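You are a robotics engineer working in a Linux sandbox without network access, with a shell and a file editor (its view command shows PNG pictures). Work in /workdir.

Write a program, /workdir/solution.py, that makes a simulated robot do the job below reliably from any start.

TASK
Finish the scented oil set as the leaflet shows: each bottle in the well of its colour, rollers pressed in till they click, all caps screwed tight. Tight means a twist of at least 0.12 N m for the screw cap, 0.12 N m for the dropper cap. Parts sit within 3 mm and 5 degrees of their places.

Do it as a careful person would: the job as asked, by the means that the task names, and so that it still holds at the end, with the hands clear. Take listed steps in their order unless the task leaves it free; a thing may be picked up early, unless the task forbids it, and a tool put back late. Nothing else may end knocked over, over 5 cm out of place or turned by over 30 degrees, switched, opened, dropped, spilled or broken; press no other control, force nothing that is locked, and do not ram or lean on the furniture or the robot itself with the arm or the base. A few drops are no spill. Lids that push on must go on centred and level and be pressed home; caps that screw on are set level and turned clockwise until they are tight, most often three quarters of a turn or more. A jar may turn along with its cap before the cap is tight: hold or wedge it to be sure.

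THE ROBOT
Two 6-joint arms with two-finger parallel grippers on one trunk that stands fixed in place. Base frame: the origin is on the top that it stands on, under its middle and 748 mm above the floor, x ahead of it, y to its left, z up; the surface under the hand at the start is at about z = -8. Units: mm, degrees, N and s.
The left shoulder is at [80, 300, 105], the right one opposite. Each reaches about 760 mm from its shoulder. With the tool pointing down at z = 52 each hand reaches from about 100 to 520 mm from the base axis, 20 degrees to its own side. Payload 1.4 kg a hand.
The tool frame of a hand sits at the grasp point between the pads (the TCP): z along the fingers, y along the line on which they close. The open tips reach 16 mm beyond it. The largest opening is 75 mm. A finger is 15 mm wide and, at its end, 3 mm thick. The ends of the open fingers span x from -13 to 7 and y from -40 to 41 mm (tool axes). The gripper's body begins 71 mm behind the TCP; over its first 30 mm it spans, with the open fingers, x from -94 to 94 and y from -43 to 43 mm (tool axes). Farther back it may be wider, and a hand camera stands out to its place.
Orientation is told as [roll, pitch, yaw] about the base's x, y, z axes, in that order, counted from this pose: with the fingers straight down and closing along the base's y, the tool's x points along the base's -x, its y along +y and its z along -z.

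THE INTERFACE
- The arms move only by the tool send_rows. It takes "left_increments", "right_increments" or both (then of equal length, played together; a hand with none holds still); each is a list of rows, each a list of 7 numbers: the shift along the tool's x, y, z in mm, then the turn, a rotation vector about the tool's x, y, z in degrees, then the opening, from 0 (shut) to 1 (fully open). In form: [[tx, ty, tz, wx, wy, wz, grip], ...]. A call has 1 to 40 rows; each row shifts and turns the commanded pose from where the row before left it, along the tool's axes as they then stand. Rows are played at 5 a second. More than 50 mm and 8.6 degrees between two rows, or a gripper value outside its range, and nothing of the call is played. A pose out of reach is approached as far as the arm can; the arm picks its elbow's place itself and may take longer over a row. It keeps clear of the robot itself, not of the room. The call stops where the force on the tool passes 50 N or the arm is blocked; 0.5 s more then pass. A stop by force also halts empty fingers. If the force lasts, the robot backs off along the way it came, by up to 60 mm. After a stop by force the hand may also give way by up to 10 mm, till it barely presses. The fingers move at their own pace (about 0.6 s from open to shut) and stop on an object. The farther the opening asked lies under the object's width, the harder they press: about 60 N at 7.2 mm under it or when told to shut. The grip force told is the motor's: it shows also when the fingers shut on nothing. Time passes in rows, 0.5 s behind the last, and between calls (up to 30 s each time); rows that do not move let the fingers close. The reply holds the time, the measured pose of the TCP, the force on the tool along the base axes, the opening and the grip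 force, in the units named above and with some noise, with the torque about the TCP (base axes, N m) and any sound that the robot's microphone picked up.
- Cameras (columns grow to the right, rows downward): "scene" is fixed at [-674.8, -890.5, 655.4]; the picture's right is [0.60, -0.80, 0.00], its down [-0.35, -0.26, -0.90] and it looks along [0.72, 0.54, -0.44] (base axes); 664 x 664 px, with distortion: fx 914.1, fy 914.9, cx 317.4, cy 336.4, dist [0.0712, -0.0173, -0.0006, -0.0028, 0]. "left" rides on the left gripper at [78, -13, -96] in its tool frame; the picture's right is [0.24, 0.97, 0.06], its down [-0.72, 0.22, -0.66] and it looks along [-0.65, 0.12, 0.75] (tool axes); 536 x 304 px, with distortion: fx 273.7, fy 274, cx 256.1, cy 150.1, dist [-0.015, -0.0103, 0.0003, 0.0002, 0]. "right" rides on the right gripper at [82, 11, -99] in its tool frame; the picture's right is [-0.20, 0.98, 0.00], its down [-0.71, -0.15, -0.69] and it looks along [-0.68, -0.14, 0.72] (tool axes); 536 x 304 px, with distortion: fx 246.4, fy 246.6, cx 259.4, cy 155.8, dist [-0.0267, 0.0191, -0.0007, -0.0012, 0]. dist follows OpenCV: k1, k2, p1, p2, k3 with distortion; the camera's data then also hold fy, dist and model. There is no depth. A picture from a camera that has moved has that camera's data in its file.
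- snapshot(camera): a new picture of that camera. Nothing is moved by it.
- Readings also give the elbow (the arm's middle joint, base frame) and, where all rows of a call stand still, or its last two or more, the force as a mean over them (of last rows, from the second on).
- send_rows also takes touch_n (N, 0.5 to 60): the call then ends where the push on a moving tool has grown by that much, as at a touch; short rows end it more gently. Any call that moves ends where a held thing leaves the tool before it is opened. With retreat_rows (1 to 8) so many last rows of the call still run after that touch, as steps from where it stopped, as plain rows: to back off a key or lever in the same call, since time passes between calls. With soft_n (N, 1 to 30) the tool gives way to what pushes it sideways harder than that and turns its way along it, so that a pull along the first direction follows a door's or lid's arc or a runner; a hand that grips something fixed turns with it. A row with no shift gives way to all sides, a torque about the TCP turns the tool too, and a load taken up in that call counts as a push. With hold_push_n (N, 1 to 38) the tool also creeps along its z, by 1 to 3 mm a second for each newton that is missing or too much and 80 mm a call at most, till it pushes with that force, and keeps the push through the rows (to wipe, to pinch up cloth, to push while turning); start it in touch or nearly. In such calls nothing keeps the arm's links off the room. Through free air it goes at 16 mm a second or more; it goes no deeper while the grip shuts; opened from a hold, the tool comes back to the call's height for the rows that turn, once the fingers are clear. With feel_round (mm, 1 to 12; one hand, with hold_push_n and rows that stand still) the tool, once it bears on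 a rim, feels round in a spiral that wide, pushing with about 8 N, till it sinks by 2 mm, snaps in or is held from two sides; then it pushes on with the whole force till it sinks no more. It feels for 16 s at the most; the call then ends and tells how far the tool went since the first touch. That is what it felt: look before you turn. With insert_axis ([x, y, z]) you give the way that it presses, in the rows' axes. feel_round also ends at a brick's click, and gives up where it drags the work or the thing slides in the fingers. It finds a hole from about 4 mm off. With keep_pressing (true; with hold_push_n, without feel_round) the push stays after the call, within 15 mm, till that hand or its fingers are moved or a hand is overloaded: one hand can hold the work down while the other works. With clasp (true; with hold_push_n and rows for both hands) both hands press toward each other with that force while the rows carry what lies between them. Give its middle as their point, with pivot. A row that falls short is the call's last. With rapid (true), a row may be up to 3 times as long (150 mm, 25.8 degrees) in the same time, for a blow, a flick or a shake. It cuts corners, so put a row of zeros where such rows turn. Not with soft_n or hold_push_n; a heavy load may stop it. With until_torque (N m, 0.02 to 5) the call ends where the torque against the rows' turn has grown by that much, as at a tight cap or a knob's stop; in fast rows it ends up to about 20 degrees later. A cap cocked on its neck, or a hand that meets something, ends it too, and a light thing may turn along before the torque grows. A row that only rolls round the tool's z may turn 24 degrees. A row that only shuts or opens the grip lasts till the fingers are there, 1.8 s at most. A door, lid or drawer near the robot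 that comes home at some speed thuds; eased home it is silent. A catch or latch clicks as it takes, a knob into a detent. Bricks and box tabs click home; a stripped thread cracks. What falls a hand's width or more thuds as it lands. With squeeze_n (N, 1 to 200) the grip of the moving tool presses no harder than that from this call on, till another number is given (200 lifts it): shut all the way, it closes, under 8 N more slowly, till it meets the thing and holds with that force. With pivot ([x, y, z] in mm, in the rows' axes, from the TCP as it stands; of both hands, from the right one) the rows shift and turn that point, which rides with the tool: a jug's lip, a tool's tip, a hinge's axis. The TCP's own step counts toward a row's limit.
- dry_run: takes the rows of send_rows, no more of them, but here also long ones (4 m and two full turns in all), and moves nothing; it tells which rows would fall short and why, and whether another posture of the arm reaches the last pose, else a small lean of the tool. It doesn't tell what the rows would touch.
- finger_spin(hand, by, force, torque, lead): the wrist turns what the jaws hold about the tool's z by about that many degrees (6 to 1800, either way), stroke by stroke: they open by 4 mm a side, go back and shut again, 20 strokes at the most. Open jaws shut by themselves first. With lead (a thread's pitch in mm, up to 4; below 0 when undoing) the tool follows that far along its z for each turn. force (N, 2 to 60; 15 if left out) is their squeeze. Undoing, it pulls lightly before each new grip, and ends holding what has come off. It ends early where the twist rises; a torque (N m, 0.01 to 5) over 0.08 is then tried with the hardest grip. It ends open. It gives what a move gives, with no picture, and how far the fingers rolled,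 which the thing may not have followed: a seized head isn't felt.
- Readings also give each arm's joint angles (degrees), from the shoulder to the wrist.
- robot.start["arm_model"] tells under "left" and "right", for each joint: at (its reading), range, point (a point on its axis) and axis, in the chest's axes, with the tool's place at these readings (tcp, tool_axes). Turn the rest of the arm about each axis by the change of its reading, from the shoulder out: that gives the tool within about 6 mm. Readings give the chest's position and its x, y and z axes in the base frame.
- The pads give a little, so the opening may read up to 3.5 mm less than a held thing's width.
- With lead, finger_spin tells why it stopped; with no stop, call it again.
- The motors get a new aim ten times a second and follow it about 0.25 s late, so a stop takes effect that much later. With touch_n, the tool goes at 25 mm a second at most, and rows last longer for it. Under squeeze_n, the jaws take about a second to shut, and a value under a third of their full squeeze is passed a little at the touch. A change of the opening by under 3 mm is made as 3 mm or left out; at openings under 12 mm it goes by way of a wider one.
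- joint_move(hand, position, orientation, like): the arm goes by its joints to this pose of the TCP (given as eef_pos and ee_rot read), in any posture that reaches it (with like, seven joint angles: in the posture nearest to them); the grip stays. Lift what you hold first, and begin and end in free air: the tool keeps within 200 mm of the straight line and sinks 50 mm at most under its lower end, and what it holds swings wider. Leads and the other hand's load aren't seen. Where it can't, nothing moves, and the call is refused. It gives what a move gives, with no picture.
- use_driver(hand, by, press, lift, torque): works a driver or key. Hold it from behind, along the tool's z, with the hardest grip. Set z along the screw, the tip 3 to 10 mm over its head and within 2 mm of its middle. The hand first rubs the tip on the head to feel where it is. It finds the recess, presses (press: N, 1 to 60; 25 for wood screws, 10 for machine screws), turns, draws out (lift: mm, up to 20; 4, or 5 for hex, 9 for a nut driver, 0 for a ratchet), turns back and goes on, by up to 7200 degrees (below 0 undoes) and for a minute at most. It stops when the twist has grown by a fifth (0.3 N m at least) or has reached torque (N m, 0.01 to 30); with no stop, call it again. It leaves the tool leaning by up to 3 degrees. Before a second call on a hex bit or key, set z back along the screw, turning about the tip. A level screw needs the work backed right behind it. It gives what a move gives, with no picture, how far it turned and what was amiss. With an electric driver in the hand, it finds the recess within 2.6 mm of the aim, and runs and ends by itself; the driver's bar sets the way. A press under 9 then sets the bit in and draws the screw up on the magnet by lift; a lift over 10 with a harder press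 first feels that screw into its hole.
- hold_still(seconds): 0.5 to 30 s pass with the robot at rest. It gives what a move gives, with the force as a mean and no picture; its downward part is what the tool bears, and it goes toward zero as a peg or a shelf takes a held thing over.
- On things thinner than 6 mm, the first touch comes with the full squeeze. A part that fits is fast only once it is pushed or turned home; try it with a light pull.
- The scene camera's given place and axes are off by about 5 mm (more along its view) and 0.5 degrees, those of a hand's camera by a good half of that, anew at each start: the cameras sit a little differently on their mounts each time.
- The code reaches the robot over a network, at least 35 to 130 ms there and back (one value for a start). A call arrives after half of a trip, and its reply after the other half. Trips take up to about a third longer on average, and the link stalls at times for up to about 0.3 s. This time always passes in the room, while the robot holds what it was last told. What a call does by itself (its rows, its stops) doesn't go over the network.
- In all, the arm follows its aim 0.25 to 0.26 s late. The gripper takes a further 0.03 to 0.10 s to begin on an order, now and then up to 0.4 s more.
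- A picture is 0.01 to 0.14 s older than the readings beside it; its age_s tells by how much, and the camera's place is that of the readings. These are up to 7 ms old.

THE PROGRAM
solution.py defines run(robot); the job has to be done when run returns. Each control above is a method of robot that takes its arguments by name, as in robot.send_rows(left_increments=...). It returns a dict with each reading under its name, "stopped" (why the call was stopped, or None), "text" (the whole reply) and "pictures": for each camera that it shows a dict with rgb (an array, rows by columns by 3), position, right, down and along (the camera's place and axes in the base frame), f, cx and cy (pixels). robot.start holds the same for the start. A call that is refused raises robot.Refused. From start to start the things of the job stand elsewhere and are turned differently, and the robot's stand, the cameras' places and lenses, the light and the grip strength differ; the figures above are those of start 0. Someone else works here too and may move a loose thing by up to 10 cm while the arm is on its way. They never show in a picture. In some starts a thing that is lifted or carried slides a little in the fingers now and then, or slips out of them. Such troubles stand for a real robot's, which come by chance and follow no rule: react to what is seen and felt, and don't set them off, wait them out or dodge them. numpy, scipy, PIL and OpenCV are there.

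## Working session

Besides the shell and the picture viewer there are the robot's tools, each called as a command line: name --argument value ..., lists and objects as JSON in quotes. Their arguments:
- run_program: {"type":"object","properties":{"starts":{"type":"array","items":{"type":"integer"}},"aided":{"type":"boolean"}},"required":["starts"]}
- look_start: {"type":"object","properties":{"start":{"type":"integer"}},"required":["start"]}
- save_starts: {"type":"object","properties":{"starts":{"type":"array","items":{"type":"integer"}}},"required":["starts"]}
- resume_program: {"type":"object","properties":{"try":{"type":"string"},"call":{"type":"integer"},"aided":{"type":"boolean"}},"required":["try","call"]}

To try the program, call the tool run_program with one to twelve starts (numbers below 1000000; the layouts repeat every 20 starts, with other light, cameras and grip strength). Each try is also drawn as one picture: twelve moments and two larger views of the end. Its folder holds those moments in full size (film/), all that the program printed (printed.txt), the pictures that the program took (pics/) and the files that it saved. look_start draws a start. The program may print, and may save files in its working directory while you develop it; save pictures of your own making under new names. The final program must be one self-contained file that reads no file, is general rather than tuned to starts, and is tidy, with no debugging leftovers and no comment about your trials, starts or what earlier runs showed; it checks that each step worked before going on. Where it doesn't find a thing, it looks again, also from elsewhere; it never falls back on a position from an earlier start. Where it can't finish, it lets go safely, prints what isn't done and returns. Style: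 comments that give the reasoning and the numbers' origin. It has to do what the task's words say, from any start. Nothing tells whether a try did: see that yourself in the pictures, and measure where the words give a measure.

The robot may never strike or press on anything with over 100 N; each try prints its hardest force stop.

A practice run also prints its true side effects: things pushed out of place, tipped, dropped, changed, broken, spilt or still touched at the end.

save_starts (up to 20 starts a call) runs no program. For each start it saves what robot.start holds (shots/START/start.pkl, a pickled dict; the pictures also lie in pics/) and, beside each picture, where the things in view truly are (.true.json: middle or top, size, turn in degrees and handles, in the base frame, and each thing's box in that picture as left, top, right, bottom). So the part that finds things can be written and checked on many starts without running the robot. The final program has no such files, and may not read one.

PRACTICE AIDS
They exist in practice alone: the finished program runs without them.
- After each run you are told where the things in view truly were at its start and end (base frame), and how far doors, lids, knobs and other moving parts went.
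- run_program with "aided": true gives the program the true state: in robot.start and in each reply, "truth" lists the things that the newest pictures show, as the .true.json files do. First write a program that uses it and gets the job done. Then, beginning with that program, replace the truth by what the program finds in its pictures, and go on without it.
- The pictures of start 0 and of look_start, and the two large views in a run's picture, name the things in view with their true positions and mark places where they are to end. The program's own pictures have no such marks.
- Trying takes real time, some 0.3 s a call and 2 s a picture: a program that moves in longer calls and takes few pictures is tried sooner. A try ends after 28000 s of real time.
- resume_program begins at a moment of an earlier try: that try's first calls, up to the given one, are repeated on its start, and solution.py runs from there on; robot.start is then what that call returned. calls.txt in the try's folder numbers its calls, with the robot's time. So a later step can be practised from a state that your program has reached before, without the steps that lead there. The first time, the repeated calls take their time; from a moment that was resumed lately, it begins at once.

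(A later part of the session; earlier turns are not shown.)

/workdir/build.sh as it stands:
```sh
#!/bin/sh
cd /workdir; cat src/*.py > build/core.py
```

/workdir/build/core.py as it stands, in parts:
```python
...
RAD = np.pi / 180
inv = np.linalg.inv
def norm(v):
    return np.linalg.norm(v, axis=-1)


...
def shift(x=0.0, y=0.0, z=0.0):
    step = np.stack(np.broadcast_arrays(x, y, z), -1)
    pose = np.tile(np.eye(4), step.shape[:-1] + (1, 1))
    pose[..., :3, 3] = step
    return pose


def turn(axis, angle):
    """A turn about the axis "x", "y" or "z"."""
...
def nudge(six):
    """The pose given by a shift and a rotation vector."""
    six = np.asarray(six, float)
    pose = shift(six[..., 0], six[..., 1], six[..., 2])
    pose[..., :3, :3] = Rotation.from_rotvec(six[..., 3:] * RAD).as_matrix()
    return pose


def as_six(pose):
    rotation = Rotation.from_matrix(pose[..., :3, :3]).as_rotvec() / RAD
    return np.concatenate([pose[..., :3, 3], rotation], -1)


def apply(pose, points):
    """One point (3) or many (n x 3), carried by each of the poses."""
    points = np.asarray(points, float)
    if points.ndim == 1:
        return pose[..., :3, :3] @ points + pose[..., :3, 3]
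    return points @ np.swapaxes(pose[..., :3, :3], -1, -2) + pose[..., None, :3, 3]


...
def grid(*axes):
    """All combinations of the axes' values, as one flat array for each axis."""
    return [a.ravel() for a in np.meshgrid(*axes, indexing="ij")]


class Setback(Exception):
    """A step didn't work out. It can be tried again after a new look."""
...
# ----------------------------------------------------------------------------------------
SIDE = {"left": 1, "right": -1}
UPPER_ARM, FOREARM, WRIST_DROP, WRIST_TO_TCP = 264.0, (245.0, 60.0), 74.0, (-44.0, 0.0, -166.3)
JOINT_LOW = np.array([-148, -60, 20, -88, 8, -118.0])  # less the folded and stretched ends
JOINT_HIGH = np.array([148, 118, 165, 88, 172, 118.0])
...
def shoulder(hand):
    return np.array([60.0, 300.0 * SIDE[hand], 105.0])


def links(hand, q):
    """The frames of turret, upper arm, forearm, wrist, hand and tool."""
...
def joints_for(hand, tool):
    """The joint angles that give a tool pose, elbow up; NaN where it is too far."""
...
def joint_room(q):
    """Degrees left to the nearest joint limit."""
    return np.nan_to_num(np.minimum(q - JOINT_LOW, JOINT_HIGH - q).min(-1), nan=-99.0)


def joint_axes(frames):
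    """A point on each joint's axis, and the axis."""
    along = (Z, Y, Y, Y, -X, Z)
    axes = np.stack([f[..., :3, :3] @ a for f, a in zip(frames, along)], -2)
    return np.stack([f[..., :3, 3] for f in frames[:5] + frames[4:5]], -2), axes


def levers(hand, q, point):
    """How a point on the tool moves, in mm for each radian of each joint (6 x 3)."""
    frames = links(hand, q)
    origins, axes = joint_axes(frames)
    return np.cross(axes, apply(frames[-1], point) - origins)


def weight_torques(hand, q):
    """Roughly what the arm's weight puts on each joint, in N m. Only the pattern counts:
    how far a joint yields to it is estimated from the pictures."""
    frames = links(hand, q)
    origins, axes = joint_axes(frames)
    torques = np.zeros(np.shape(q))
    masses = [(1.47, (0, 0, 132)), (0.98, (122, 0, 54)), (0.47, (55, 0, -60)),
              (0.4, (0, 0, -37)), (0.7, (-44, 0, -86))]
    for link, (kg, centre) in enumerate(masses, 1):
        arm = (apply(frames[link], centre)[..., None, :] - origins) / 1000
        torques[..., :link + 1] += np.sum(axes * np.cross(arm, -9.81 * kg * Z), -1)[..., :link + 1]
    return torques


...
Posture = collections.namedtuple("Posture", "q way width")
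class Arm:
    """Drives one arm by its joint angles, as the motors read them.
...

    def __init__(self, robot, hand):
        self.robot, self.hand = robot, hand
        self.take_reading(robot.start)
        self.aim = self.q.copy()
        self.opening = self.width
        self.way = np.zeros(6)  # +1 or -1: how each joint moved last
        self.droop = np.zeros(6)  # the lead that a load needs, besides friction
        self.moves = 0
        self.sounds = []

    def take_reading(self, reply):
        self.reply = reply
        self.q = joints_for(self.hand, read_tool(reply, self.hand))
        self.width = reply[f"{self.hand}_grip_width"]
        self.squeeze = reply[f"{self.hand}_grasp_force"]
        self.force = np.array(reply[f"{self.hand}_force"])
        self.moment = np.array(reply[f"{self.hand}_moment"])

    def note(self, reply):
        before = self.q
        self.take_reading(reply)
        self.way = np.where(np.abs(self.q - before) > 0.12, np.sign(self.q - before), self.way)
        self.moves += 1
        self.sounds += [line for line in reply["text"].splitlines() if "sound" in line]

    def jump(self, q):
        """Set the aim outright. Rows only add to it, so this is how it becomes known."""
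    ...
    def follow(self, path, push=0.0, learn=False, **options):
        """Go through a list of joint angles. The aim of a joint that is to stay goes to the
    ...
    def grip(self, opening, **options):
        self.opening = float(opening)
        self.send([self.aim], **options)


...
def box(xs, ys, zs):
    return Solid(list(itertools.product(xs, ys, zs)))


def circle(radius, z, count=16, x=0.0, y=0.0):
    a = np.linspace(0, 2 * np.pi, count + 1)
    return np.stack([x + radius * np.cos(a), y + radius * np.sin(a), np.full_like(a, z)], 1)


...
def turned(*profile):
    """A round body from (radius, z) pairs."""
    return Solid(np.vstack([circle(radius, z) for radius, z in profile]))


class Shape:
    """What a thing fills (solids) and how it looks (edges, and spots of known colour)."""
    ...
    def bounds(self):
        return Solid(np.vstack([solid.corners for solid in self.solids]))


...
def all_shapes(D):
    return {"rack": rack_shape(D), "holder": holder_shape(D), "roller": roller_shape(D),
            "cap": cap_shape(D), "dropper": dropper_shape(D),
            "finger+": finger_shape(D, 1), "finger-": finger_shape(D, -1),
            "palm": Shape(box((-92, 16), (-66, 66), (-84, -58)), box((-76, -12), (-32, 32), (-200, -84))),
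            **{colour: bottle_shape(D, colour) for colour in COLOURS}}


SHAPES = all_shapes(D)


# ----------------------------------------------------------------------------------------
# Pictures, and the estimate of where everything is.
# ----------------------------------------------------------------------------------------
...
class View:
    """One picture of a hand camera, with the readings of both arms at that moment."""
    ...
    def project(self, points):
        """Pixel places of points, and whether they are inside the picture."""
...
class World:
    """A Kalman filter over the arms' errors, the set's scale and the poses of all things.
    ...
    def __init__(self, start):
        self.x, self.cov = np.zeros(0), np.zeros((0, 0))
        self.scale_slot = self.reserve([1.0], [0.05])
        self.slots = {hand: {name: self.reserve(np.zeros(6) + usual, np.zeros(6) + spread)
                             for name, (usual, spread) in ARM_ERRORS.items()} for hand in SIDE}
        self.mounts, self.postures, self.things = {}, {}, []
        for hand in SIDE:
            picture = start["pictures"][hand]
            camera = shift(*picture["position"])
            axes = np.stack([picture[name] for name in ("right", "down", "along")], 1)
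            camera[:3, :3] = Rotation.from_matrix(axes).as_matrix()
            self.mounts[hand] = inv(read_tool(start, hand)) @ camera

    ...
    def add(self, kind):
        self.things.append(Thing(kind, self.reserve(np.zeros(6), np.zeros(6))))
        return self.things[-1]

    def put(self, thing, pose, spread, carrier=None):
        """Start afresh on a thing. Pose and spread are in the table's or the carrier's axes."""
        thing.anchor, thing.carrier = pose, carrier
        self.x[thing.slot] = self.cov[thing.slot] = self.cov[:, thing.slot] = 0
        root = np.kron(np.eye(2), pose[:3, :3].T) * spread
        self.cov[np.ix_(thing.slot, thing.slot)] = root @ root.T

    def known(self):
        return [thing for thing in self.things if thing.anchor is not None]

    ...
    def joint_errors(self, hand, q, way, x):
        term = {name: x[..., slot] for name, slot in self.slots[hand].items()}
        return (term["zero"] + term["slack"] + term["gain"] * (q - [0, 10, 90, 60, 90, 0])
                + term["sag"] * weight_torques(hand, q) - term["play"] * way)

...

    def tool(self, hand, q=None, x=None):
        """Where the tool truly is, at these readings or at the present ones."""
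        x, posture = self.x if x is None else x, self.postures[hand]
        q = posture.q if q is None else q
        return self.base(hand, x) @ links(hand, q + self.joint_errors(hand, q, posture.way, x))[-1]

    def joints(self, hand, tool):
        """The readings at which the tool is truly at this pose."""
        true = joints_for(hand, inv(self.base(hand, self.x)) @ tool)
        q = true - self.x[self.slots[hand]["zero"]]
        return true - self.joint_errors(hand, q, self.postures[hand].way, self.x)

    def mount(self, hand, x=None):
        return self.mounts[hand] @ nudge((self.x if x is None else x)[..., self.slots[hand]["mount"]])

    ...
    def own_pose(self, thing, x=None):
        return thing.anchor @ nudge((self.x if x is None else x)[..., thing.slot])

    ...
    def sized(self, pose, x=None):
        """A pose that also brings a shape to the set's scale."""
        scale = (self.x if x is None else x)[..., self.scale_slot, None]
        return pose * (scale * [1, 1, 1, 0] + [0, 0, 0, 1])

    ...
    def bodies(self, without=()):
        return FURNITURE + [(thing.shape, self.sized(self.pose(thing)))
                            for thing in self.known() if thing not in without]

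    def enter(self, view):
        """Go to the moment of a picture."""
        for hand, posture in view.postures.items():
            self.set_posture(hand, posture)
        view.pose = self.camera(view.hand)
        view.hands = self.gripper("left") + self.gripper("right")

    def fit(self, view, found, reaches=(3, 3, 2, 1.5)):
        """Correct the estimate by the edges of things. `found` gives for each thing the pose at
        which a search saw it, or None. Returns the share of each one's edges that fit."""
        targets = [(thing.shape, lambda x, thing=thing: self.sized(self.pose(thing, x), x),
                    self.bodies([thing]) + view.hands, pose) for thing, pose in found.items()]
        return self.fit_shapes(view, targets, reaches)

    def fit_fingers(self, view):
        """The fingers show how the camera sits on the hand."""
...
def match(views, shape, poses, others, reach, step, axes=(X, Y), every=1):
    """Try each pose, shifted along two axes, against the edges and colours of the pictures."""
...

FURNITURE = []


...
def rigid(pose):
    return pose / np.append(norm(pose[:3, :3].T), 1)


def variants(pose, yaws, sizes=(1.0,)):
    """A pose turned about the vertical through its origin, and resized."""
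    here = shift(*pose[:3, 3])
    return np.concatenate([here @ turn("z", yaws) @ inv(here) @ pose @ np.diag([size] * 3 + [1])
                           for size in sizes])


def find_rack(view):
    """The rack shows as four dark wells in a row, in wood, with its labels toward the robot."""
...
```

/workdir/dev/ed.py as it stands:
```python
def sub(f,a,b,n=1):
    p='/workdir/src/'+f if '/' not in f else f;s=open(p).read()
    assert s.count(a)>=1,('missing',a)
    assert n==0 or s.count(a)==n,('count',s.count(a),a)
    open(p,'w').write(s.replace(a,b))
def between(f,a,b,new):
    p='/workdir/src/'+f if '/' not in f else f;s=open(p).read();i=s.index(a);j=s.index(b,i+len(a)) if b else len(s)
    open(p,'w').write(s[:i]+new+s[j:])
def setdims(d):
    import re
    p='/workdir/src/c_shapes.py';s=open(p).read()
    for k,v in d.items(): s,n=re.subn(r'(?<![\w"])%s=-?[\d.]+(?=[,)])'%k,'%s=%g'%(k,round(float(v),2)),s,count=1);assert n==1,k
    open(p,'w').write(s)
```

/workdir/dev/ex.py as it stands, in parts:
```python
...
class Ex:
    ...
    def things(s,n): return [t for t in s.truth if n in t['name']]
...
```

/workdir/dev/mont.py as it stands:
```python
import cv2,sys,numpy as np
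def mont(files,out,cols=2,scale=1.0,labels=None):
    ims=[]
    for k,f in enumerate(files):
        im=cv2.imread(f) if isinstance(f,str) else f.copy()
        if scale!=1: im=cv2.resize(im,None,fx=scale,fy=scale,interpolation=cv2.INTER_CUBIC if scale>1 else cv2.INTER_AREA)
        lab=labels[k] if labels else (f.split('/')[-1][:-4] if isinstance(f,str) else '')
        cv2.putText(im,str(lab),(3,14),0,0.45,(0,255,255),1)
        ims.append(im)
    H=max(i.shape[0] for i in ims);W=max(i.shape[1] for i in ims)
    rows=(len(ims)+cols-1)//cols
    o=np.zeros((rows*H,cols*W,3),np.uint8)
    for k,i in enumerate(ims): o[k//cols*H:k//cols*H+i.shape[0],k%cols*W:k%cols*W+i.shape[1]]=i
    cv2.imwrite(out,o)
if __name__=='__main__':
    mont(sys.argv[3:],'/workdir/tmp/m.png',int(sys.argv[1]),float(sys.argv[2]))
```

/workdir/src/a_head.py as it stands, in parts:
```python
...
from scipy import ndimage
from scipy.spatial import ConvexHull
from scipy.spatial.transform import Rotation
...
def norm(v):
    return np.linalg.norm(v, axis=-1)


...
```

View /workdir/tmp/m.png

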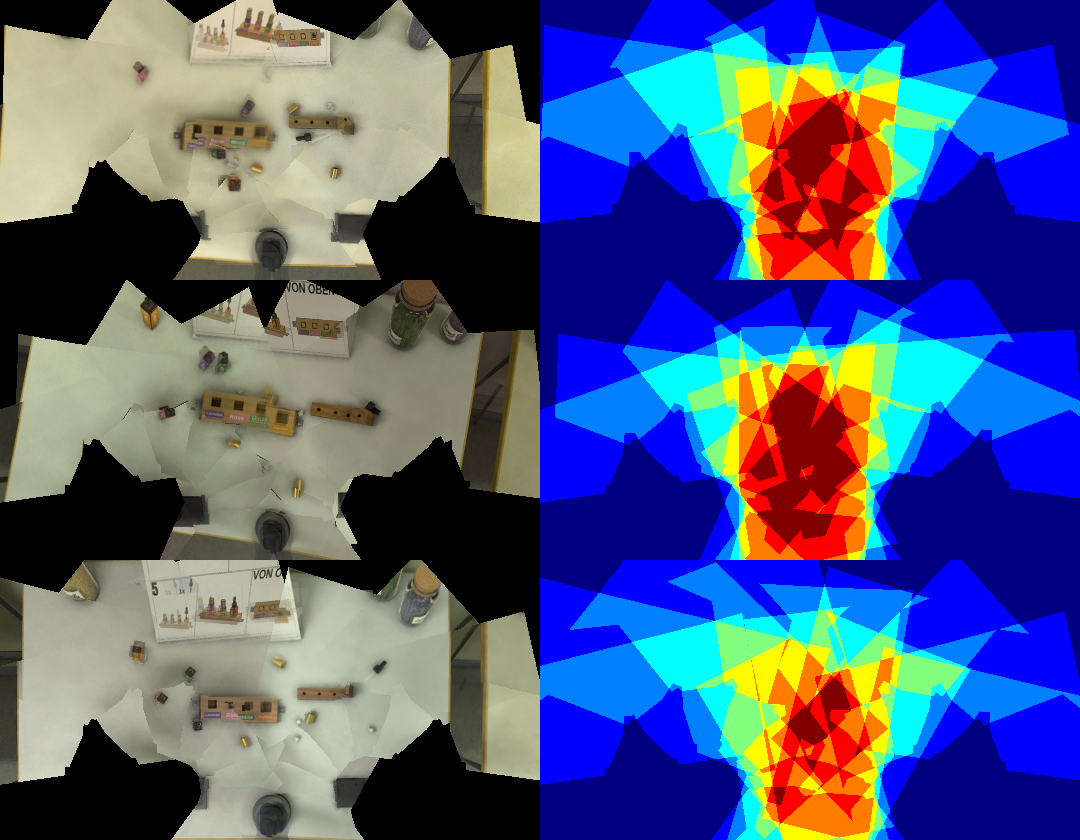

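```bash
cd /workdir; df -h . | tail -1; cat > src/f_rig.py <<'E'
# ----------------------------------------------------------------------------------------
# Moving the arms among the things. For this an arm is a cloud of balls (x, y, z, radius).
# ----------------------------------------------------------------------------------------
def row_of_balls(a, b, radius, pitch):
    count = int(norm(np.subtract(b, a)) / pitch) + 2
    return np.linspace([*a, radius], [*b, radius], count)


# A finger with its pad at y = 0, in rows: z, half its thickness, and where its slanted edge is.
FINGER_BALLS = np.vstack([row_of_balls((7.3 - half, half, z), (edge + half, half, z), half, 3 + 1.5 * half)
                          for z, half, edge in ((14, 1.5, -3.5), (9.5, 1.8, -7.5), (4, 2.2, -12.5),
                                                (-3, 2.7, -19), (-11, 3.3, -26), (-20, 5, -35),
                                                (-30, 7, -46), (-41, 10, -62), (-55, 12, -95))])
PALM_BALLS = np.vstack([np.stack(grid([-80, -60, -40, -20, 2], [-42, -21, 0, 21, 42], [-72], [17]), 1),
                        row_of_balls((-44, 0, -105), (-44, 0, -185), 39, 30), [(-76, 0, -98, 25)]])
LINK_BALLS = [np.array([(10, 0, 0, 65)]), row_of_balls((0, 0, 50), (0, 0, UPPER_ARM), 52, 45),
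              row_of_balls((20, 0, 55), (*FOREARM[:1], 0, FOREARM[1]), 46, 45),
              np.array([(0, 0, 0, 54), (45, 0, -25, 44), (55, 0, -WRIST_DROP, 49)])]
JOINT_SETS = np.array(list(itertools.product((0, 1), repeat=6)))
SCATTER = 0.1  # degrees by which a joint that moves misses its mark
ROOM = 18  # mm to keep from things on the way, as the arm cuts corners


def mirrored(hand, q):
    """A posture of the right arm, for either arm."""
    return np.array(q, float) if hand == "right" else np.multiply(q, [-1, 1, 1, 1, -1, -1]) + [0, 0, 0, 0, 180.0, 0]


def carried(pose, balls):
    centres = apply(pose, balls[:, :3])
    return np.concatenate([centres, np.broadcast_to(balls[:, 3:], centres.shape[:-1] + (1,))], -1)


def gap_to_bodies(balls, bodies):
    """For each cloud of balls, its least distance from the bodies, up to 40 mm."""
    gaps = np.full(balls.shape[:-1], 40.0)
    centres, radii = balls[..., :3], balls[..., 3]
    low, high = (centres - radii[..., None]).min((0, 1)), (centres + radii[..., None]).max((0, 1))
    for shape, pose in bodies:
        corners = apply(pose, shape.bounds.corners)
        if np.any(corners.min(0) > high + 40) or np.any(corners.max(0) < low - 40):
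            continue
        outside = np.maximum(corners.min(0) - centres, centres - corners.max(0)).max(-1)
        near = outside - radii < gaps
        own = apply(inv(pose), centres[near])
        gap = np.min([solid.gap(own) for solid in shape.solids], 0) * norm(pose[:3, 0])
        gaps[near] = np.minimum(gaps[near], gap - radii[near])
    return gaps.min(-1)


def gap_between(balls, others):
    apart = norm(balls[..., None, :3] - others[..., None, :, :3])
    return (apart - balls[..., None, 3] - others[..., None, :, 3]).min((-1, -2))


class Rig:
    """Both arms with their cameras, and what is known of the room."""

    def __init__(self, robot):
        self.robot, self.world = robot, World(robot.start)
        self.arms = {hand: Arm(robot, hand, self.world.set_posture) for hand in SIDE}

    def look(self, hand):
        view = View(hand, self.robot.snapshot(camera=hand)["pictures"][hand], dict(self.world.postures))
        self.world.enter(view)
        return view

    def load(self, hand):
        return next((thing for thing in self.world.known() if thing.carrier == hand), None)

    def hand_balls(self, hand, width):
        """The gripper and its camera, in the tool's axes."""
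        camera = apply(self.world.mount(hand), -13 * Z)
        finger = FINGER_BALLS + [0, width / 2, 0, 0]
        return np.vstack([finger, finger * [1, -1, 1, 1], PALM_BALLS, [(*camera, 28)],
                          row_of_balls((0, 0, -125), camera, 13, 25)])

    def arm_balls(self, hand, q, width, load=None):
        """The balls of the arm's near links, and of all beyond the elbow."""
        frames, held = self.world.frames(hand, q), [self.hand_balls(hand, width)]
        for solid in load.shape.solids if load else []:
            ends = apply(self.world.sized(self.world.own_pose(load)), np.outer(np.sort(solid.corners[:, 2])[[0, -1]], Z))
            held.append(row_of_balls(*ends, norm(solid.corners[:, :2]).max(), 8))
        clouds = [carried(frame, balls) for frame, balls in zip(frames[:4] + frames[5:], LINK_BALLS + [np.vstack(held)])]
        return np.concatenate(clouds[:2], -2), clouds[2], np.concatenate(clouds[3:], -2)

    def clearance(self, hand, q, width=None, without=(), load=None, table=0.0):
        """For each posture, how far the arm stays from the table, the things and the robot."""
        other = self.arms[OTHER[hand]]
        near, forearm, far = self.arm_balls(hand, q, self.arms[hand].width if width is None else width, load)
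        outer = np.concatenate([forearm, far], -2)
        theirs = np.vstack(self.arm_balls(other.hand, other.q, other.width, self.load(other.hand)))
        theirs, own = theirs[(theirs[:, 3] > 8) | (np.arange(len(theirs)) % 3 == 0)], np.concatenate([near, outer], -2)
        own = own[:, (own[0, :, 3] > 20) | (np.arange(own.shape[1]) % 3 == 0)]
        loads = [thing for thing in self.world.known() if thing.carrier]
        return np.min([gap_to_bodies(outer, self.world.bodies([*without, *loads])),
                       (outer[..., 2] - outer[..., 3]).min(-1) - table,
                       gap_between(far, near) + 10, gap_between(own, theirs) - 10], 0)

    def route(self, hand, goal):
        """A way to a posture: straight if that is free, else by higher ones."""
        start = self.arms[hand].q
        vias = []
        for q in (start, goal):
            raised = joints_for(hand, shift(z=[30, 70, 130]) @ links(hand, q)[-1])
            raised = list(np.clip(raised[np.isfinite(raised).all(1)], JOINT_LOW, JOINT_HIGH))
            high = [np.array([q[0], -15, 105, *q[3:]]), np.array([q[0], -15, 105, 70, 90, q[5]])]
            vias.append([[]] + [raised[:k + 1] for k in range(len(raised))] + [raised + [up] for up in high])
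        ways = [np.array([start, *out, *back[::-1], goal]) for out, back in itertools.product(*vias)]
        for way in sorted(ways, key=lambda way: norm(np.diff(way, axis=0)).sum()):
            q = np.vstack([np.linspace(a, b, int(norm(b - a) / 2) + 2) for a, b in zip(way, way[1:])])
            gaps = self.clearance(hand, q, load=self.load(hand))
            gone = np.append(0, np.cumsum(norm(np.diff(q, axis=0))))
            # Where an end of the way is close to something, the way may be so near that end.
            needed = np.minimum(gaps[0] + 0.5 * gone, gaps[-1] + 0.5 * (gone[-1] - gone)) - 3
            if np.all(gaps >= np.minimum(ROOM, needed)):
                return list(way[1:])
        raise Setback(f"no free way for the {hand} arm")

    def go(self, hand, q):
        self.arms[hand].follow(self.route(hand, q) + [q])

    def park(self, hand):
        q = mirrored(hand, [-40, -25, 110, 70, 90, 0])
        if norm(q - self.arms[hand].q) > 5:
            self.go(hand, q)

    def slide(self, hand, tool, step=8.0, **options):
        """Take the tool straight to a pose, by so many millimetres or degrees a row."""
        start = self.world.tool(hand)
        way = as_six(inv(start) @ tool)
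        shares = np.linspace(0, 1, int(norm(way) / step) + 2)[1:]
        path = self.world.joints(hand, start @ nudge(np.outer(shares, way)))
        if joint_room(path).min() < -4:
            raise Setback(f"out of the {hand} arm's reach")
        self.arms[hand].follow(list(path), **options)

    def settle(self, hand, tool, tolerance, point=(0, 0, 0), tries=10):
        """Bring a point of the tool within a tolerance (x, y, z and turns about these) of where
        this pose has it. Each joint that moves adds scatter, so only those worth it are moved."""
        arm = self.arms[hand]
        for tries_left in range(tries, -1, -1):
            now = self.world.tool(hand)
            error = np.append(apply(tool, point) - apply(now, point), as_six(tool @ inv(now))[3:]) / tolerance
            if norm(error) < 1 or not tries_left:
                return norm(error)
            effect = np.hstack([levers(hand, arm.q, point) * RAD, joint_axes(links(hand, arm.q))[1]]) / tolerance
            effects = effect.T * JOINT_SETS[1:, None]
            steps = np.linalg.pinv(effects, 1e-3) @ error
            left = norm((effects @ steps[..., None])[..., 0] - error) ** 2 + SCATTER ** 2 * np.sum(effects ** 2, (1, 2))
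            arm.follow([arm.q + steps[left.argmin()]], learn=True)

    def viewpoints(self, hand, target, distances, slants, width=75):
        """Free postures that show a point a little above the middle of the picture, beyond the
        fingers. `slants` are the angles of the line of sight from the vertical."""
        around, slant, roll, distance = grid(np.arange(0, 360, 20), slants, np.arange(-90, 91, 30), distances)
        cameras = (shift(*target) @ turn("z", around) @ turn("x", 180 + slant) @ turn("z", roll + 180)
                   @ shift(z=-distance) @ turn("x", -12))
        q = self.world.joints(hand, cameras @ inv(self.world.mount(hand)))
        good = joint_room(q) > 3
        if good.any():
            good[good] = self.clearance(hand, q[good], width, load=self.load(hand)) > ROOM
        return q[good], cameras[good]


E
cat > src/g_survey.py <<'E'
# ----------------------------------------------------------------------------------------
# The first look round.
# ----------------------------------------------------------------------------------------
def sweep(rig, hand, offset=0.0):
    """Pictures straight down from 390 mm, higher than anything on the table. The wrist is
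    cocked first to one side and then to the other, which covers all that the arm reaches."""
    postures = [(swing + offset, -20, 108, 76, 45, 100) for swing in range(-85, 46, 26)]
    postures += [(swing + offset, -20, 108, 76, 135, -100) for swing in range(45, -116, -20)]
    views = []
    rig.park(OTHER[hand])
    for q in postures:
        rig.go(hand, mirrored(hand, q))
        views.append(rig.look(hand))
    return views


def fit_rack(world, rack, view, reach):
    world.enter(view)
    wide = reach > 10
    poses = variants(world.sized(world.pose(rack)), np.arange(-5, 5.1) if wide else [0],
                     (0.97, 1, 1.03) if wide else (1,))
    found = match([view], rack.shape, poses, world.bodies([rack]), reach, 1.5, every=3)
    if found.score > 0.45 and found.count > 40:
        world.fit(view, {rack: found.pose})
    return found


def calibrate(rig):
    world, fingers, views = rig.world, [], []
    for hand, arm in rig.arms.items():
        arm.jump(mirrored(hand, [0, -5, 100, 80, 90, 0]))
    for hand, arm in rig.arms.items():
        for opening in (75, 50, 25, 12):
            arm.grip(opening)
            fingers.append(rig.look(hand))
            world.fit_fingers(fingers[-1])
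        arm.grip(0)
    for hand in SIDE:
        views += sweep(rig, hand)
    sightings = []
    for view in views:
        world.enter(view)
        found = find_rack(view) if abs(view.pose[1, 3]) < 330 else None
        if found:
            sightings.append((found, view))
    found, view = max(sightings, key=lambda sighting: sighting[0].score)
    rack = world.add("rack")
    world.put(rack, rigid(found.pose), [30, 30, 0, 0, 0, 5])
    world.enter(view)
    world.fit(view, {rack: found.pose})
    for view in sorted(views, key=lambda view: norm(view.pose[:3, 3] - found.pose[:3, 3])):
        fit_rack(world, rack, view, 30)
    close = []
    for hand in SIDE:
        rig.arms[hand].report()
    for hand in ("right", "left"):
        rig.park(OTHER[hand])
        q, cameras = rig.viewpoints(hand, world.pose(rack)[:3, 3] + 24 * Z, [260, 300], [0, 20, 40], 0)
        far = rig.arm_balls(hand, q, 0)[2]
        behind = apply(inv(world.pose(rack)), far[..., :3])[..., 0] + far[..., 3]
        q = q[((far[..., 2] - far[..., 3]).min(1) > 105) & (behind.max(1) < 150)]
        seen = [view.postures[hand].q for view in views if view.hand == hand]
        for _ in range(8):
            seen.append(q[norm((q[:, None] - seen) * [2, 2, 2, 1, 1, 0.7]).min(1).argmax()])
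            rig.go(hand, seen[-1])
            close.append(rig.look(hand))
            fit_rack(world, rack, close[-1], 30)
    return fingers, views, close


E
python3 - <<'E'
import sys;sys.path.insert(0,'dev')
from ed import *
sub('b_arm.py','SIDE = {"left": 1, "right": -1}\n','SIDE = {"left": 1, "right": -1}\nOTHER = {"left": "right", "right": "left"}\n')
between('b_arm.py','    def __init__(self, robot, hand):','    def take_reading','''    def __init__(self, robot, hand, listener):
        self.robot, self.hand, self.listener = robot, hand, listener
        self.take_reading(robot.start)
        self.aim = self.q.copy()
        self.opening = self.width
        self.way = np.zeros(6)  # +1 or -1: how each joint moved last
        self.droop = np.zeros(6)  # the lead that a load needs, besides friction
        self.sounds = []
        self.report()

    def report(self):
        self.listener(self.hand, Posture(self.q, self.way, self.width))

''')
sub('b_arm.py','        self.moves += 1\n','        self.report()\n')
between('d_world.py','    def tool(self, hand','    def joints(self','''    def frames(self, hand, q=None, x=None):
        """Where the links truly are, at these readings or at the present ones."""
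        x, posture = self.x if x is None else x, self.postures[hand]
        q, base = posture.q if q is None else q, self.base(hand, x)
        return [base @ frame for frame in links(hand, q + self.joint_errors(hand, q, posture.way, x))]

    def tool(self, hand, x=None):
        return self.frames(hand, x=x)[-1]

''')
sub('d_world.py','''FURNITURE = []
''','')
sub('d_world.py','return FURNITURE + [','return self.fixtures + [')
sub('d_world.py','''        self.mounts, self.postures, self.things = {}, {}, []
''','''        self.mounts, self.postures, self.things = {}, {}, []
        self.fixtures = list(ROBOT_BASE)  # what is only in the way: shapes and their poses
''')
sub('e_find.py','FURNITURE','ROBOT_BASE')
sub('c_shapes.py','''SHAPES = all_shapes(D)
''','''SHAPES = all_shapes(D)
ROBOT_BASE = [(Shape(turned((56, 0), (56, 60)), turned((42, 60), (42, 90)), box((-200, 22), (-22, 22), (90, 600))), np.eye(4))]
ROBOT_BASE += [(Shape(box((-37, 37), (-101, 101), (0, 20)), box((-37, 45), (-42, 42), (20, 110))),
                shift(*shoulder(hand)[:2])) for hand in SIDE]
''')
E
cat > dev/rec.py <<'E'
"""Recorder / replayer for development."""
import os
os.environ.setdefault('OPENBLAS_NUM_THREADS','1')
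import pickle,time,shutil,cv2,numpy as np
class Rec:
    def __init__(s,robot):
        s.r=robot;s.Refused=robot.Refused;s.start=robot.start;s.f=open('rec.pkl','wb');s.n=0;s.truth=robot.start.get('truth');s.wait=0
        pickle.dump(robot.start,s.f)
    def __getattr__(s,name):
        if name.startswith('_'): raise AttributeError(name)
        def call(**k):
            t=time.time()
            try: r=getattr(s.r,name)(**k)
            except s.Refused as e:
                s.n+=1;pickle.dump((name,k,str(e)),s.f);s.f.flush();raise
            s.wait+=time.time()-t;s.n+=1;o=dict(r)
            if r.get('pictures'): o['pictures']={c:{a:b for a,b in p.items() if a!='rgb'} for c,p in r['pictures'].items()};s.truth=r.get('truth')
            else: o.pop('truth',None)
            pickle.dump((name,k,o),s.f);s.f.flush();return r
        return call
    def __getstate__(s): return {'n':s.n}
def records(d):
    out=[]
    with open(d+'/rec.pkl','rb') as f:
        while True:
            try: out.append(pickle.load(f))
            except (EOFError,pickle.UnpicklingError): return out
def rgb(d,n,c): return cv2.imread(f'{d}/pics/{n:03d}_{c}.png')[:,:,::-1].copy()
class End(BaseException): pass
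class Replay:
    class Refused(Exception): pass
    def __init__(s,d,stop=10**9,strict=True):
        s.d=d;s.R=records(d);s.start=s.R[0];s.n=0;s.stop=stop;s.truth=s.start.get('truth');s.strict=strict;s.wait=0
    def __getattr__(s,name):
        if name.startswith('_'): raise AttributeError(name)
        def call(**k):
            if s.n+1>=len(s.R) or s.n>=s.stop: raise End('end')
            s.n+=1;nm,k0,r=s.R[s.n]
            if nm!=name or set(k)!=set(k0) or k.get('camera')!=k0.get('camera'): raise End(f'diverged at {s.n}: {name} vs {nm}')
            if isinstance(r,str): raise s.Refused(r)
            r=dict(r)
            if r.get('pictures'): r['pictures']={c:{**p,'rgb':rgb(s.d,s.n,c)} for c,p in r['pictures'].items()};s.truth=r.get('truth')
            return r
        return call
    def __getstate__(s): return {'n':s.n}
E
cat > solution.py <<'E'
import sys;sys.path[:0]=['/workdir/build','/workdir/dev']
from rec import *
from core import *
def run(robot):
    t=time.time();r=Rec(robot);rig=Rig(r);calibrate(rig);print(round(time.time()-t),round(r.wait),r.n,round(rig.world.scale,3))
E
./build.sh; sed -n '/^def match/,$p' src/d_world.py | tail -5 | cat -A | tail -5
```

```text
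/dev/vda        252G  1.8G   80G   3% /
    return Match(score[best], pose, edges[best], colour[best], counts["edges"][best[0], 0])$
$
$
$
$
```

run_program --starts '[0]' --aided true

```text
start 0: the program crashed; ended at 157 s after 113 calls; force stops 0; side effects: none; picture: runs/010_start0/film.png
truly, at the start (base frame, mm): lavender oil bottle middle [445.0, -69.0, 25.0], turned -160.0 degrees; rose oil bottle middle [180.0, -6.0, 25.0], turned -168.0 degrees; mint oil bottle middle [222.0, 9.0, 25.0], turned -88.0 degrees; marigold oil bottle middle [388.0, 117.0, 27.0], turned -35.0 degrees; screw cap middle [122.0, -543.0, 3.0], turned 76.0 degrees; roller insert middle [416.0, -208.0, -1.0], turned -83.0 degrees; screw cap middle [310.0, -224.0, 3.0], turned -91.0 degrees; roller insert middle [221.0, -379.0, -1.0], turned -42.0 degrees; screw cap middle [203.0, -531.0, 3.0], turned -143.0 degrees; dropper cap middle [335.0, -338.0, 4.0], turned -168.0 degrees; leaflet middle [561.0, -281.0, 133.0], turned -109.0 degrees; camomile jar middle [712.0, 309.0, 67.0], turned -70.0 degrees; mint jar middle [559.0, -597.0, 67.0], turned -170.0 degrees
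truly, at the end (base frame, mm): lavender oil bottle middle [445.0, -69.0, 25.0], turned -160.0 degrees; rose oil bottle middle [180.0, -6.0, 25.0], turned -168.0 degrees; mint oil bottle middle [222.0, 9.0, 25.0], turned -88.0 degrees; marigold oil bottle middle [388.0, 117.0, 27.0], turned -35.0 degrees; screw cap middle [122.0, -543.0, 3.0], turned 76.0 degrees; roller insert middle [416.0, -208.0, -1.0], turned -83.0 degrees; screw cap middle [310.0, -224.0, 3.0], turned -91.0 degrees; roller insert middle [221.0, -379.0, -1.0], turned -42.0 degrees; screw cap middle [203.0, -531.0, 3.0], turned -143.0 degrees; dropper cap middle [335.0, -338.0, 4.0], turned -168.0 degrees; leaflet middle [561.0, -281.0, 133.0], turned -109.0 degrees; lavender jar middle [423.0, -712.0, 62.0], turned -133.0 degrees; mint jar middle [559.0, -597.0, 67.0], turned -170.0 degrees
Traceback (most recent call last):
  File "solution.py", line 5, in run
    t=time.time();r=Rec(robot);rig=Rig(r);calibrate(rig);print(round(time.time()-t),round(r.wait),r.n,round(rig.world.scale,3))
                                          ~~~~~~~~~^^^^^
  File "/workdir/build/core.py", line 1146, in calibrate
    rig.go(hand, seen[-1])
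    ~~~~~~^^^^^^^^^^^^^^^^
  File "/workdir/build/core.py", line 1037, in go
    self.arms[hand].follow(self.route(hand, q) + [q])
                           ~~~~~~~~~~^^^^^^^^^
  File "/workdir/build/core.py", line 1034, in route
    raise Setback(f"no free way for the {hand} arm")
core.Setback: no free way for the left arm
```

```bash
cd /workdir; cat >> dev/dv.py <<'E'
from rec import *
import traceback
def replay(d,fn,stop=10**9):
    """Runs fn(robot) on a record; returns its result (or None) and the locals of all frames at the exception."""
    r=Replay(d,stop)
    try: return fn(r),{},r
    except BaseException as e:
        tb=e.__traceback__;L={}
        while tb: L[tb.tb_frame.f_code.co_name]=tb.tb_frame.f_locals;tb=tb.tb_next
        if not isinstance(e,(End,Setback)): traceback.print_exc(-3)
        print('replay ended at',r.n,repr(e));return None,L,r
def parts(rig,hand,q,width=None,without=(),load=None):
    other=rig.arms[OTHER[hand]];q=np.atleast_2d(q)
    near,fore,far=rig.arm_balls(hand,q,rig.arms[hand].width if width is None else width,load);outer=np.concatenate([fore,far],-2)
    theirs=np.vstack(rig.arm_balls(other.hand,other.q,other.width))
    return dict(bodies=gap_to_bodies(outer,rig.world.bodies([*without,load])),table=(outer[...,2]-outer[...,3]).min(-1),own=gap_between(far,near),other=gap_between(np.concatenate([near,outer],-2),theirs))
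E
cat > tmp/a.py <<'E'
import sys;sys.path.insert(0,'dev')
from dv import *
import cProfile,pstats
p=cProfile.Profile();p.enable()
o,L,r=replay('runs/010_start0',lambda r:calibrate(Rig(r)))
p.disable();pstats.Stats(p).sort_stats('cumtime').print_stats('core',12)
l=L['route'];rig=l['self'];print(l['start'],l['goal'],l['gaps'].round(),rig.arms['right'].q)
print({k:v.min() for k,v in parts(rig,'left',l['q']).items()},rig.world.scale)
E
python3 tmp/a.py | grep -v '^$' | cut -c1-200
```

```text
replay ended at 8 TypeError("'NoneType' object is not subscriptable")
         94072 function calls (94049 primitive calls) in 0.142 seconds
   Ordered by: cumulative time
   List reduced from 434 to 153 due to restriction <'core'>
   List reduced from 153 to 12 due to restriction <12>
   ncalls  tottime  percall  cumtime  percall filename:lineno(function)
        1    0.000    0.000    0.135    0.135 /workdir/build/core.py:1109(calibrate)
        2    0.000    0.000    0.115    0.058 /workdir/build/core.py:732(fit_fingers)
        4    0.002    0.000    0.056    0.014 /workdir/build/core.py:826(match)
        2    0.001    0.001    0.054    0.027 /workdir/build/core.py:742(fit_shapes)
        2    0.006    0.003    0.046    0.023 /workdir/build/core.py:520(edge_maps)
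       56    0.000    0.000    0.040    0.001 /workdir/build/core.py:681(tool)
       56    0.001    0.000    0.040    0.001 /workdir/build/core.py:675(frames)
       32    0.030    0.001    0.030    0.001 /workdir/build/core.py:581(edge_strength)
       38    0.000    0.000    0.028    0.001 /workdir/build/core.py:708(gripper)
       56    0.001    0.000    0.025    0.000 /workdir/build/core.py:666(joint_errors)
       56    0.002    0.000    0.025    0.000 /workdir/build/core.py:153(weight_torques)
      120    0.003    0.000    0.021    0.000 /workdir/build/core.py:102(links)[ WARN:0@0.325] global loadsave.cpp:275 findDecoder imread_('runs/010_start0/pics/008_left.png'): can't open/read file: check file path/integrity
Traceback (most recent call last):
  File "/workdir/build/core.py", line 980, in look
    view = View(hand, self.robot.snapshot(camera=hand)["pictures"][hand], dict(self.world.postures))
                      ~~~~~~~~~~~~~~~~~~~^^^^^^^^^^^^^
  File "/workdir/dev/rec.py", line 42, in call
    if r.get('pictures'): r['pictures']={c:{**p,'rgb':rgb(s.d,s.n,c)} for c,p in r['pictures'].items()};s.truth=r.get('truth')
                                                      ~~~^^^^^^^^^^^
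  File "/workdir/dev/rec.py", line 28, in rgb
    def rgb(d,n,c): return cv2.imread(f'{d}/pics/{n:03d}_{c}.png')[:,:,::-1].copy()
                           ~~~~~~~~~~~~~~~~~~~~~~~~~~~~~~~~~~~~~~~^^^^^^^^^^
TypeError: 'NoneType' object is not subscriptable
Traceback (most recent call last):
  File "/workdir/tmp/a.py", line 7, in <module>
    l=L['route'];rig=l['self'];print(l['start'],l['goal'],l['gaps'].round(),rig.arms['right'].q)
      ~^^^^^^^^^
KeyError: 'route'
```

```bash
cd /workdir; ls runs/010_start0/pics/*.png | sed 's/.*\///' | head -20 | tr '\n' ' '; head -24 runs/010_start0/calls.txt | tr '\n' ';'; tail -1 runs/010_start0/calls.txt; python3 - <<'E'
import sys;sys.path.insert(0,'dev')
from rec import *
R=records('runs/010_start0');print(len(R),[(i,r[0][:4]) for i,r in enumerate(R[1:24],1)]);print(R[4][2].keys(),R[4][2]['text'][:600],R[4][2]['pictures']['left'].keys());print(R[3][2]['text'])
E
du -sh runs/010_start0
```

```text
000_left.png 000_right.png 000_scene.png 004_left.png 006_left.png 009_left.png 011_left.png 014_right.png 016_right.png 019_right.png 021_right.png 026_left.png 028_left.png 030_left.png 033_left.png 035_left.png 037_left.png 040_left.png 042_left.png 044_left.png 1 1.1 s joint_move;2 2.2 s joint_move;3 3.0 s send_rows;4 3.1 s snapshot;5 4.2 s send_rows;6 4.3 s snapshot;7 5.3 s send_rows;8 5.6 s snapshot;9 6.6 s send_rows;10 6.7 s snapshot;11 7.8 s send_rows;12 8.6 s send_rows;13 8.6 s snapshot;14 9.7 s send_rows;15 9.8 s snapshot;16 10.8 s send_rows;17 10.9 s snapshot;18 11.9 s send_rows;19 12.0 s snapshot;20 13.1 s send_rows;21 15.1 s send_rows;22 20.9 s send_rows;23 21.0 s snapshot;24 22.6 s send_rows;113 157.0 s snapshot
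114 [(1, 'join'), (2, 'join'), (3, 'send'), (4, 'snap'), (5, 'send'), (6, 'snap'), (7, 'send'), (8, 'snap'), (9, 'send'), (10, 'snap'), (11, 'send'), (12, 'send'), (13, 'snap'), (14, 'send'), (15, 'snap'), (16, 'send'), (17, 'snap'), (18, 'send'), (19, 'snap'), (20, 'send'), (21, 'send'), (22, 'send'), (23, 'snap')]
dict_keys(['stopped', 'text', 'taken', 'truth', 'pictures']) taken dict_keys(['position', 'right', 'down', 'along', 'f', 'cx', 'cy', 'fy', 'dist', 'model', 'age_s'])
t: 3.0
left_eef_pos: [284.1, 297.2, 163.9]
left_ee_rot: [-0.3, -4.4, 0.1]
left_force: [2.6, -0.2, 1.4]
left_mean force: [1.74, -0.53, 1.43]
left_moment: [-0.03, 0.03, 0.03]
left_grip_width: 74.9
left_grasp_force: 0.0
left_joint angles: [0.4, -4.3, 0.0, 99.2, 80.6, 89.7, 0.5]
left_elbow: [59.8, 299.9, 368.0]
right_eef_pos: [284.0, -297.9, 163.6]
right_ee_rot: [0.3, -4.4, -0.1]
right_force: [1.5, 1.1, 1.0]
right_mean force: [1.92, 0.56, 2.04]
right_moment: [0.03, 0.03, -0.01]
right_grip_width: 74.9
right_grasp_force: 0.0
right_joint angles: [0.2, -4.3, 0.0, 99.3, 80.6, 89.7, 0.4]
right_elbow: [60.0, -300.0, 368.0]
left joints allow a turn about the tool's z of: [120.0, -120.0]
chest position: [0.1, -0.0, 104.9]
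chest axes: [[1.0, 0.0, 0.0], [0.0, 1.0, 0.0], [0.0, 0.0, 1.0]]
18M	runs/010_start0
```

```bash
cd /workdir; python3 - <<'E'
import sys;sys.path.insert(0,'dev')
from ed import *
f='/workdir/dev/rec.py'
between(f,'def rgb(','class End','''def rgb(r,n):
    if not hasattr(r,'__dict__') or 'files' not in r.__dict__:
        import glob
        F=sorted((int(os.path.basename(f).split('_')[0]),f) for f in glob.glob(r.d+'/pics/*.png'));N=[i for i,x in enumerate(r.R) if i and x[0]=='snapshot']
        F=[f for k,f in F if k>0];r.files=dict(zip(N,F[max(0,len(F)-len(N)):]))
    return cv2.imread(r.files[n])[:,:,::-1].copy()
''')
sub(f,"rgb(s.d,s.n,c)","rgb(s,s.n)")
E
python3 tmp/a.py | grep -v '^$' | cut -c1-200
```

```text
replay ended at 113 Setback('no free way for the left arm')
         1942949 function calls (1942835 primitive calls) in 6.035 seconds
   Ordered by: cumulative time
   List reduced from 457 to 202 due to restriction <'core'>
   List reduced from 202 to 12 due to restriction <12>
   ncalls  tottime  percall  cumtime  percall filename:lineno(function)
        1    0.002    0.002    6.029    6.029 /workdir/build/core.py:1109(calibrate)
       45    0.012    0.000    2.332    0.052 /workdir/build/core.py:1098(fit_rack)
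       66    0.505    0.008    2.220    0.034 /workdir/build/core.py:826(match)
       49    0.001    0.000    1.393    0.028 /workdir/build/core.py:1036(go)
       74    0.010    0.000    1.330    0.018 /workdir/build/core.py:1003(clearance)
       49    0.007    0.000    1.316    0.027 /workdir/build/core.py:1016(route)
       10    0.066    0.007    1.261    0.126 /workdir/build/core.py:897(find_rack)
      148    0.384    0.003    1.003    0.007 /workdir/build/core.py:967(gap_between)
      198    0.219    0.001    0.760    0.004 /workdir/build/core.py:846(<genexpr>)
      921    0.010    0.000    0.700    0.001 /workdir/build/core.py:675(frames)
       53    0.087    0.002    0.680    0.013 /workdir/build/core.py:520(edge_maps)
     3698    0.004    0.000    0.623    0.000 /workdir/build/core.py:20(norm)
[-57.91  30.58  60.24  78.42 100.55  89.8 ] [-73.29  -4.04 106.    43.38  84.33 -94.01] [ 40.  40.  40.  40.  40.  40.  40.  40.  40.  40.  40.  40.  40.  40.  40.  40.  40.  40.  40.  40.  40.  40.  
  40.  40.  40.  40.  40.  40.  40.  40.  40.  40.  40.  40.  40.  40.  40.  40.  40.  40.  40.  40.  40.  40.  40.  40.  40.  40.  40.  40.  40.  40.  40.  40.  40.  40.  40.  40.  40.  40.  40.
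  40.  40.  40.  40.  40.  40.  40.  40.  40.  40.  40.  40.  40.  40.  40.  40.  40.  40.  40.  40.  40.  40.  40.  40.  40.  40.  40.  40.  40.  40.  40.  40.  40.  37.  32.  28.  24.  19.  15.
  10.   6.   1.  -3.  -7.  -9. -10. -10. -11. -12. -12. -13. -13. -13. -13. -13. -13. -13. -13. -12. -12. -11. -10.  -9.  -8.  -7.  -6.  -6.  -6.  -5.  -4.  -3.  -1.   0.   2.   3.   5.   6.   8.
   9.  11.  12.  13.  14.  16.  17.  18.  19.  20.  21.  22.  23.  24.  25.  26.  26.  26.  27.  27.  28.  28.  28.  28.  28.  28.  28.  28.  27.  27.  26.  26.  26.  26.  26.  26.  26.  26.  26.
  26.  25.  25.  25.  26.  26.  25.  25.  25.] [-39.87 -24.55 110.01  70.13  90.04   0.3 ]
{'bodies': np.float64(-13.373872245751315), 'table': np.float64(131.98939915481324), 'own': np.float64(76.59499127585667), 'other': np.float64(100.44333708806582)} 0.9736494200134311
```

```bash
cd /workdir; python3 - <<'E'
import sys;sys.path.insert(0,'dev')
from ed import *
between('f_rig.py','    def route(self','    def go(self','''    def route(self, hand, goal):
        """The shortest free way to a posture: straight, or by postures that are higher."""
        ends = np.array([self.arms[hand].q, goal])
        end_gaps = self.clearance(hand, ends, load=self.load(hand))

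        def is_free(q):
            # Where an end of the way is close to something, the way may be so near that end.
            needed = (end_gaps - 3 + 0.5 * norm(q[:, None] - ends)).min(1)
            return self.clearance(hand, q, load=self.load(hand)) >= np.minimum(ROOM, needed)

        @functools.cache
        def leg_is_free(a, b):
            return is_free(np.linspace(stops[a], stops[b], int(lengths[a, b] / 2.5))).all()

        between = np.linspace(*ends, 5)
        raised = joints_for(hand, shift(z=[30, 70, 130])[:, None] @ links(hand, between)[-1]).reshape(-1, 6)
        high = [(swing, *fold, *wrist, q[5]) for q in between[::2] for swing in (q[0], q[0] / 3)
                for fold in ((-15, 105), (5, 85)) for wrist in (q[3:5], (60, 90))]
        stops = np.clip(np.vstack([raised[np.isfinite(raised).all(1)], high]), JOINT_LOW, JOINT_HIGH)
        stops = np.vstack([ends, stops[is_free(stops)]])
        lengths = norm(stops[:, None] - stops) + 10
        while True:
            before, way = dijkstra(lengths, indices=0, return_predecessors=True)[1], [1]
            if before[1] < 0:
                raise Setback(f"no free way for the {hand} arm")
            while way[0]:
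                way.insert(0, before[way[0]])
            blocked = next((leg for leg in zip(way, way[1:]) if not leg_is_free(*leg)), None)
            if not blocked:
                return list(stops[way[1:]])
            lengths[blocked] = np.inf

''')
sub('a_head.py','from scipy.spatial import ConvexHull','from scipy.sparse.csgraph import dijkstra\nfrom scipy.spatial import ConvexHull')
sub('a_head.py','    return np.linalg.norm(v, axis=-1)','    return np.sqrt(np.einsum("...i,...i", v, v))')
between('f_rig.py','def gap_between','class Rig','''def gap_between(balls, others):
    a, b = balls[..., :3], np.swapaxes(others[..., :3], -1, -2)
    apart = np.sqrt(np.sum(a * a, -1, keepdims=True) + np.sum(b * b, -2, keepdims=True) - 2 * a @ b)
    return (apart - balls[..., None, 3] - others[..., None, :, 3]).min((-1, -2))


''')
E
./build.sh; cat > tmp/a.py <<'E'
import sys;sys.path.insert(0,'dev')
from dv import *
ims=[]
for s in (0,5,7,12,14,22):
    d=pickle.load(open(f'shots/{s}/start.pkl','rb'));p=d['pictures']['scene'];v=View('scene',p,{})
    v.pose=shift(*p['position']);v.pose[:3,:3]=np.stack([p[k] for k in('right','down','along')],1)
    im=p['rgb'][:,:,::-1].copy()
    for sh,P in ROBOT_BASE:
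        for so in sh.solids:
            uv=v.project(apply(P,so.corners))[0];cv2.polylines(im,[cv2.convexHull(uv.astype(np.int32))],True,(0,255,0))
    rig=Rig(type('R',(),{'start':d}))
    for h in SIDE:
        for b in np.vstack(rig.arm_balls(h,rig.arms[h].q,75)):
            cv2.circle(im,v.project(b[:3])[0].astype(int).tolist(),int(b[3]*v.focal[0]/apply(inv(v.pose),b[:3])[2]),(0,255,255))
    ims.append(cv2.resize(im,None,fx=500/im.shape[1],fy=500/im.shape[1],interpolation=cv2.INTER_AREA));print(p['position'])
mont(ims,'tmp/m.png',3)
E
python3 tmp/a.py
```

```text
[-674.8 -890.5  655.4]
[ -84.7  370.4 1323.5]
[-369.4 -988.3  472.3]
[-304.  -484.6  512.4]
[  91.3 -882.4  485.2]
[-341.9 -455.5  530.9]
```

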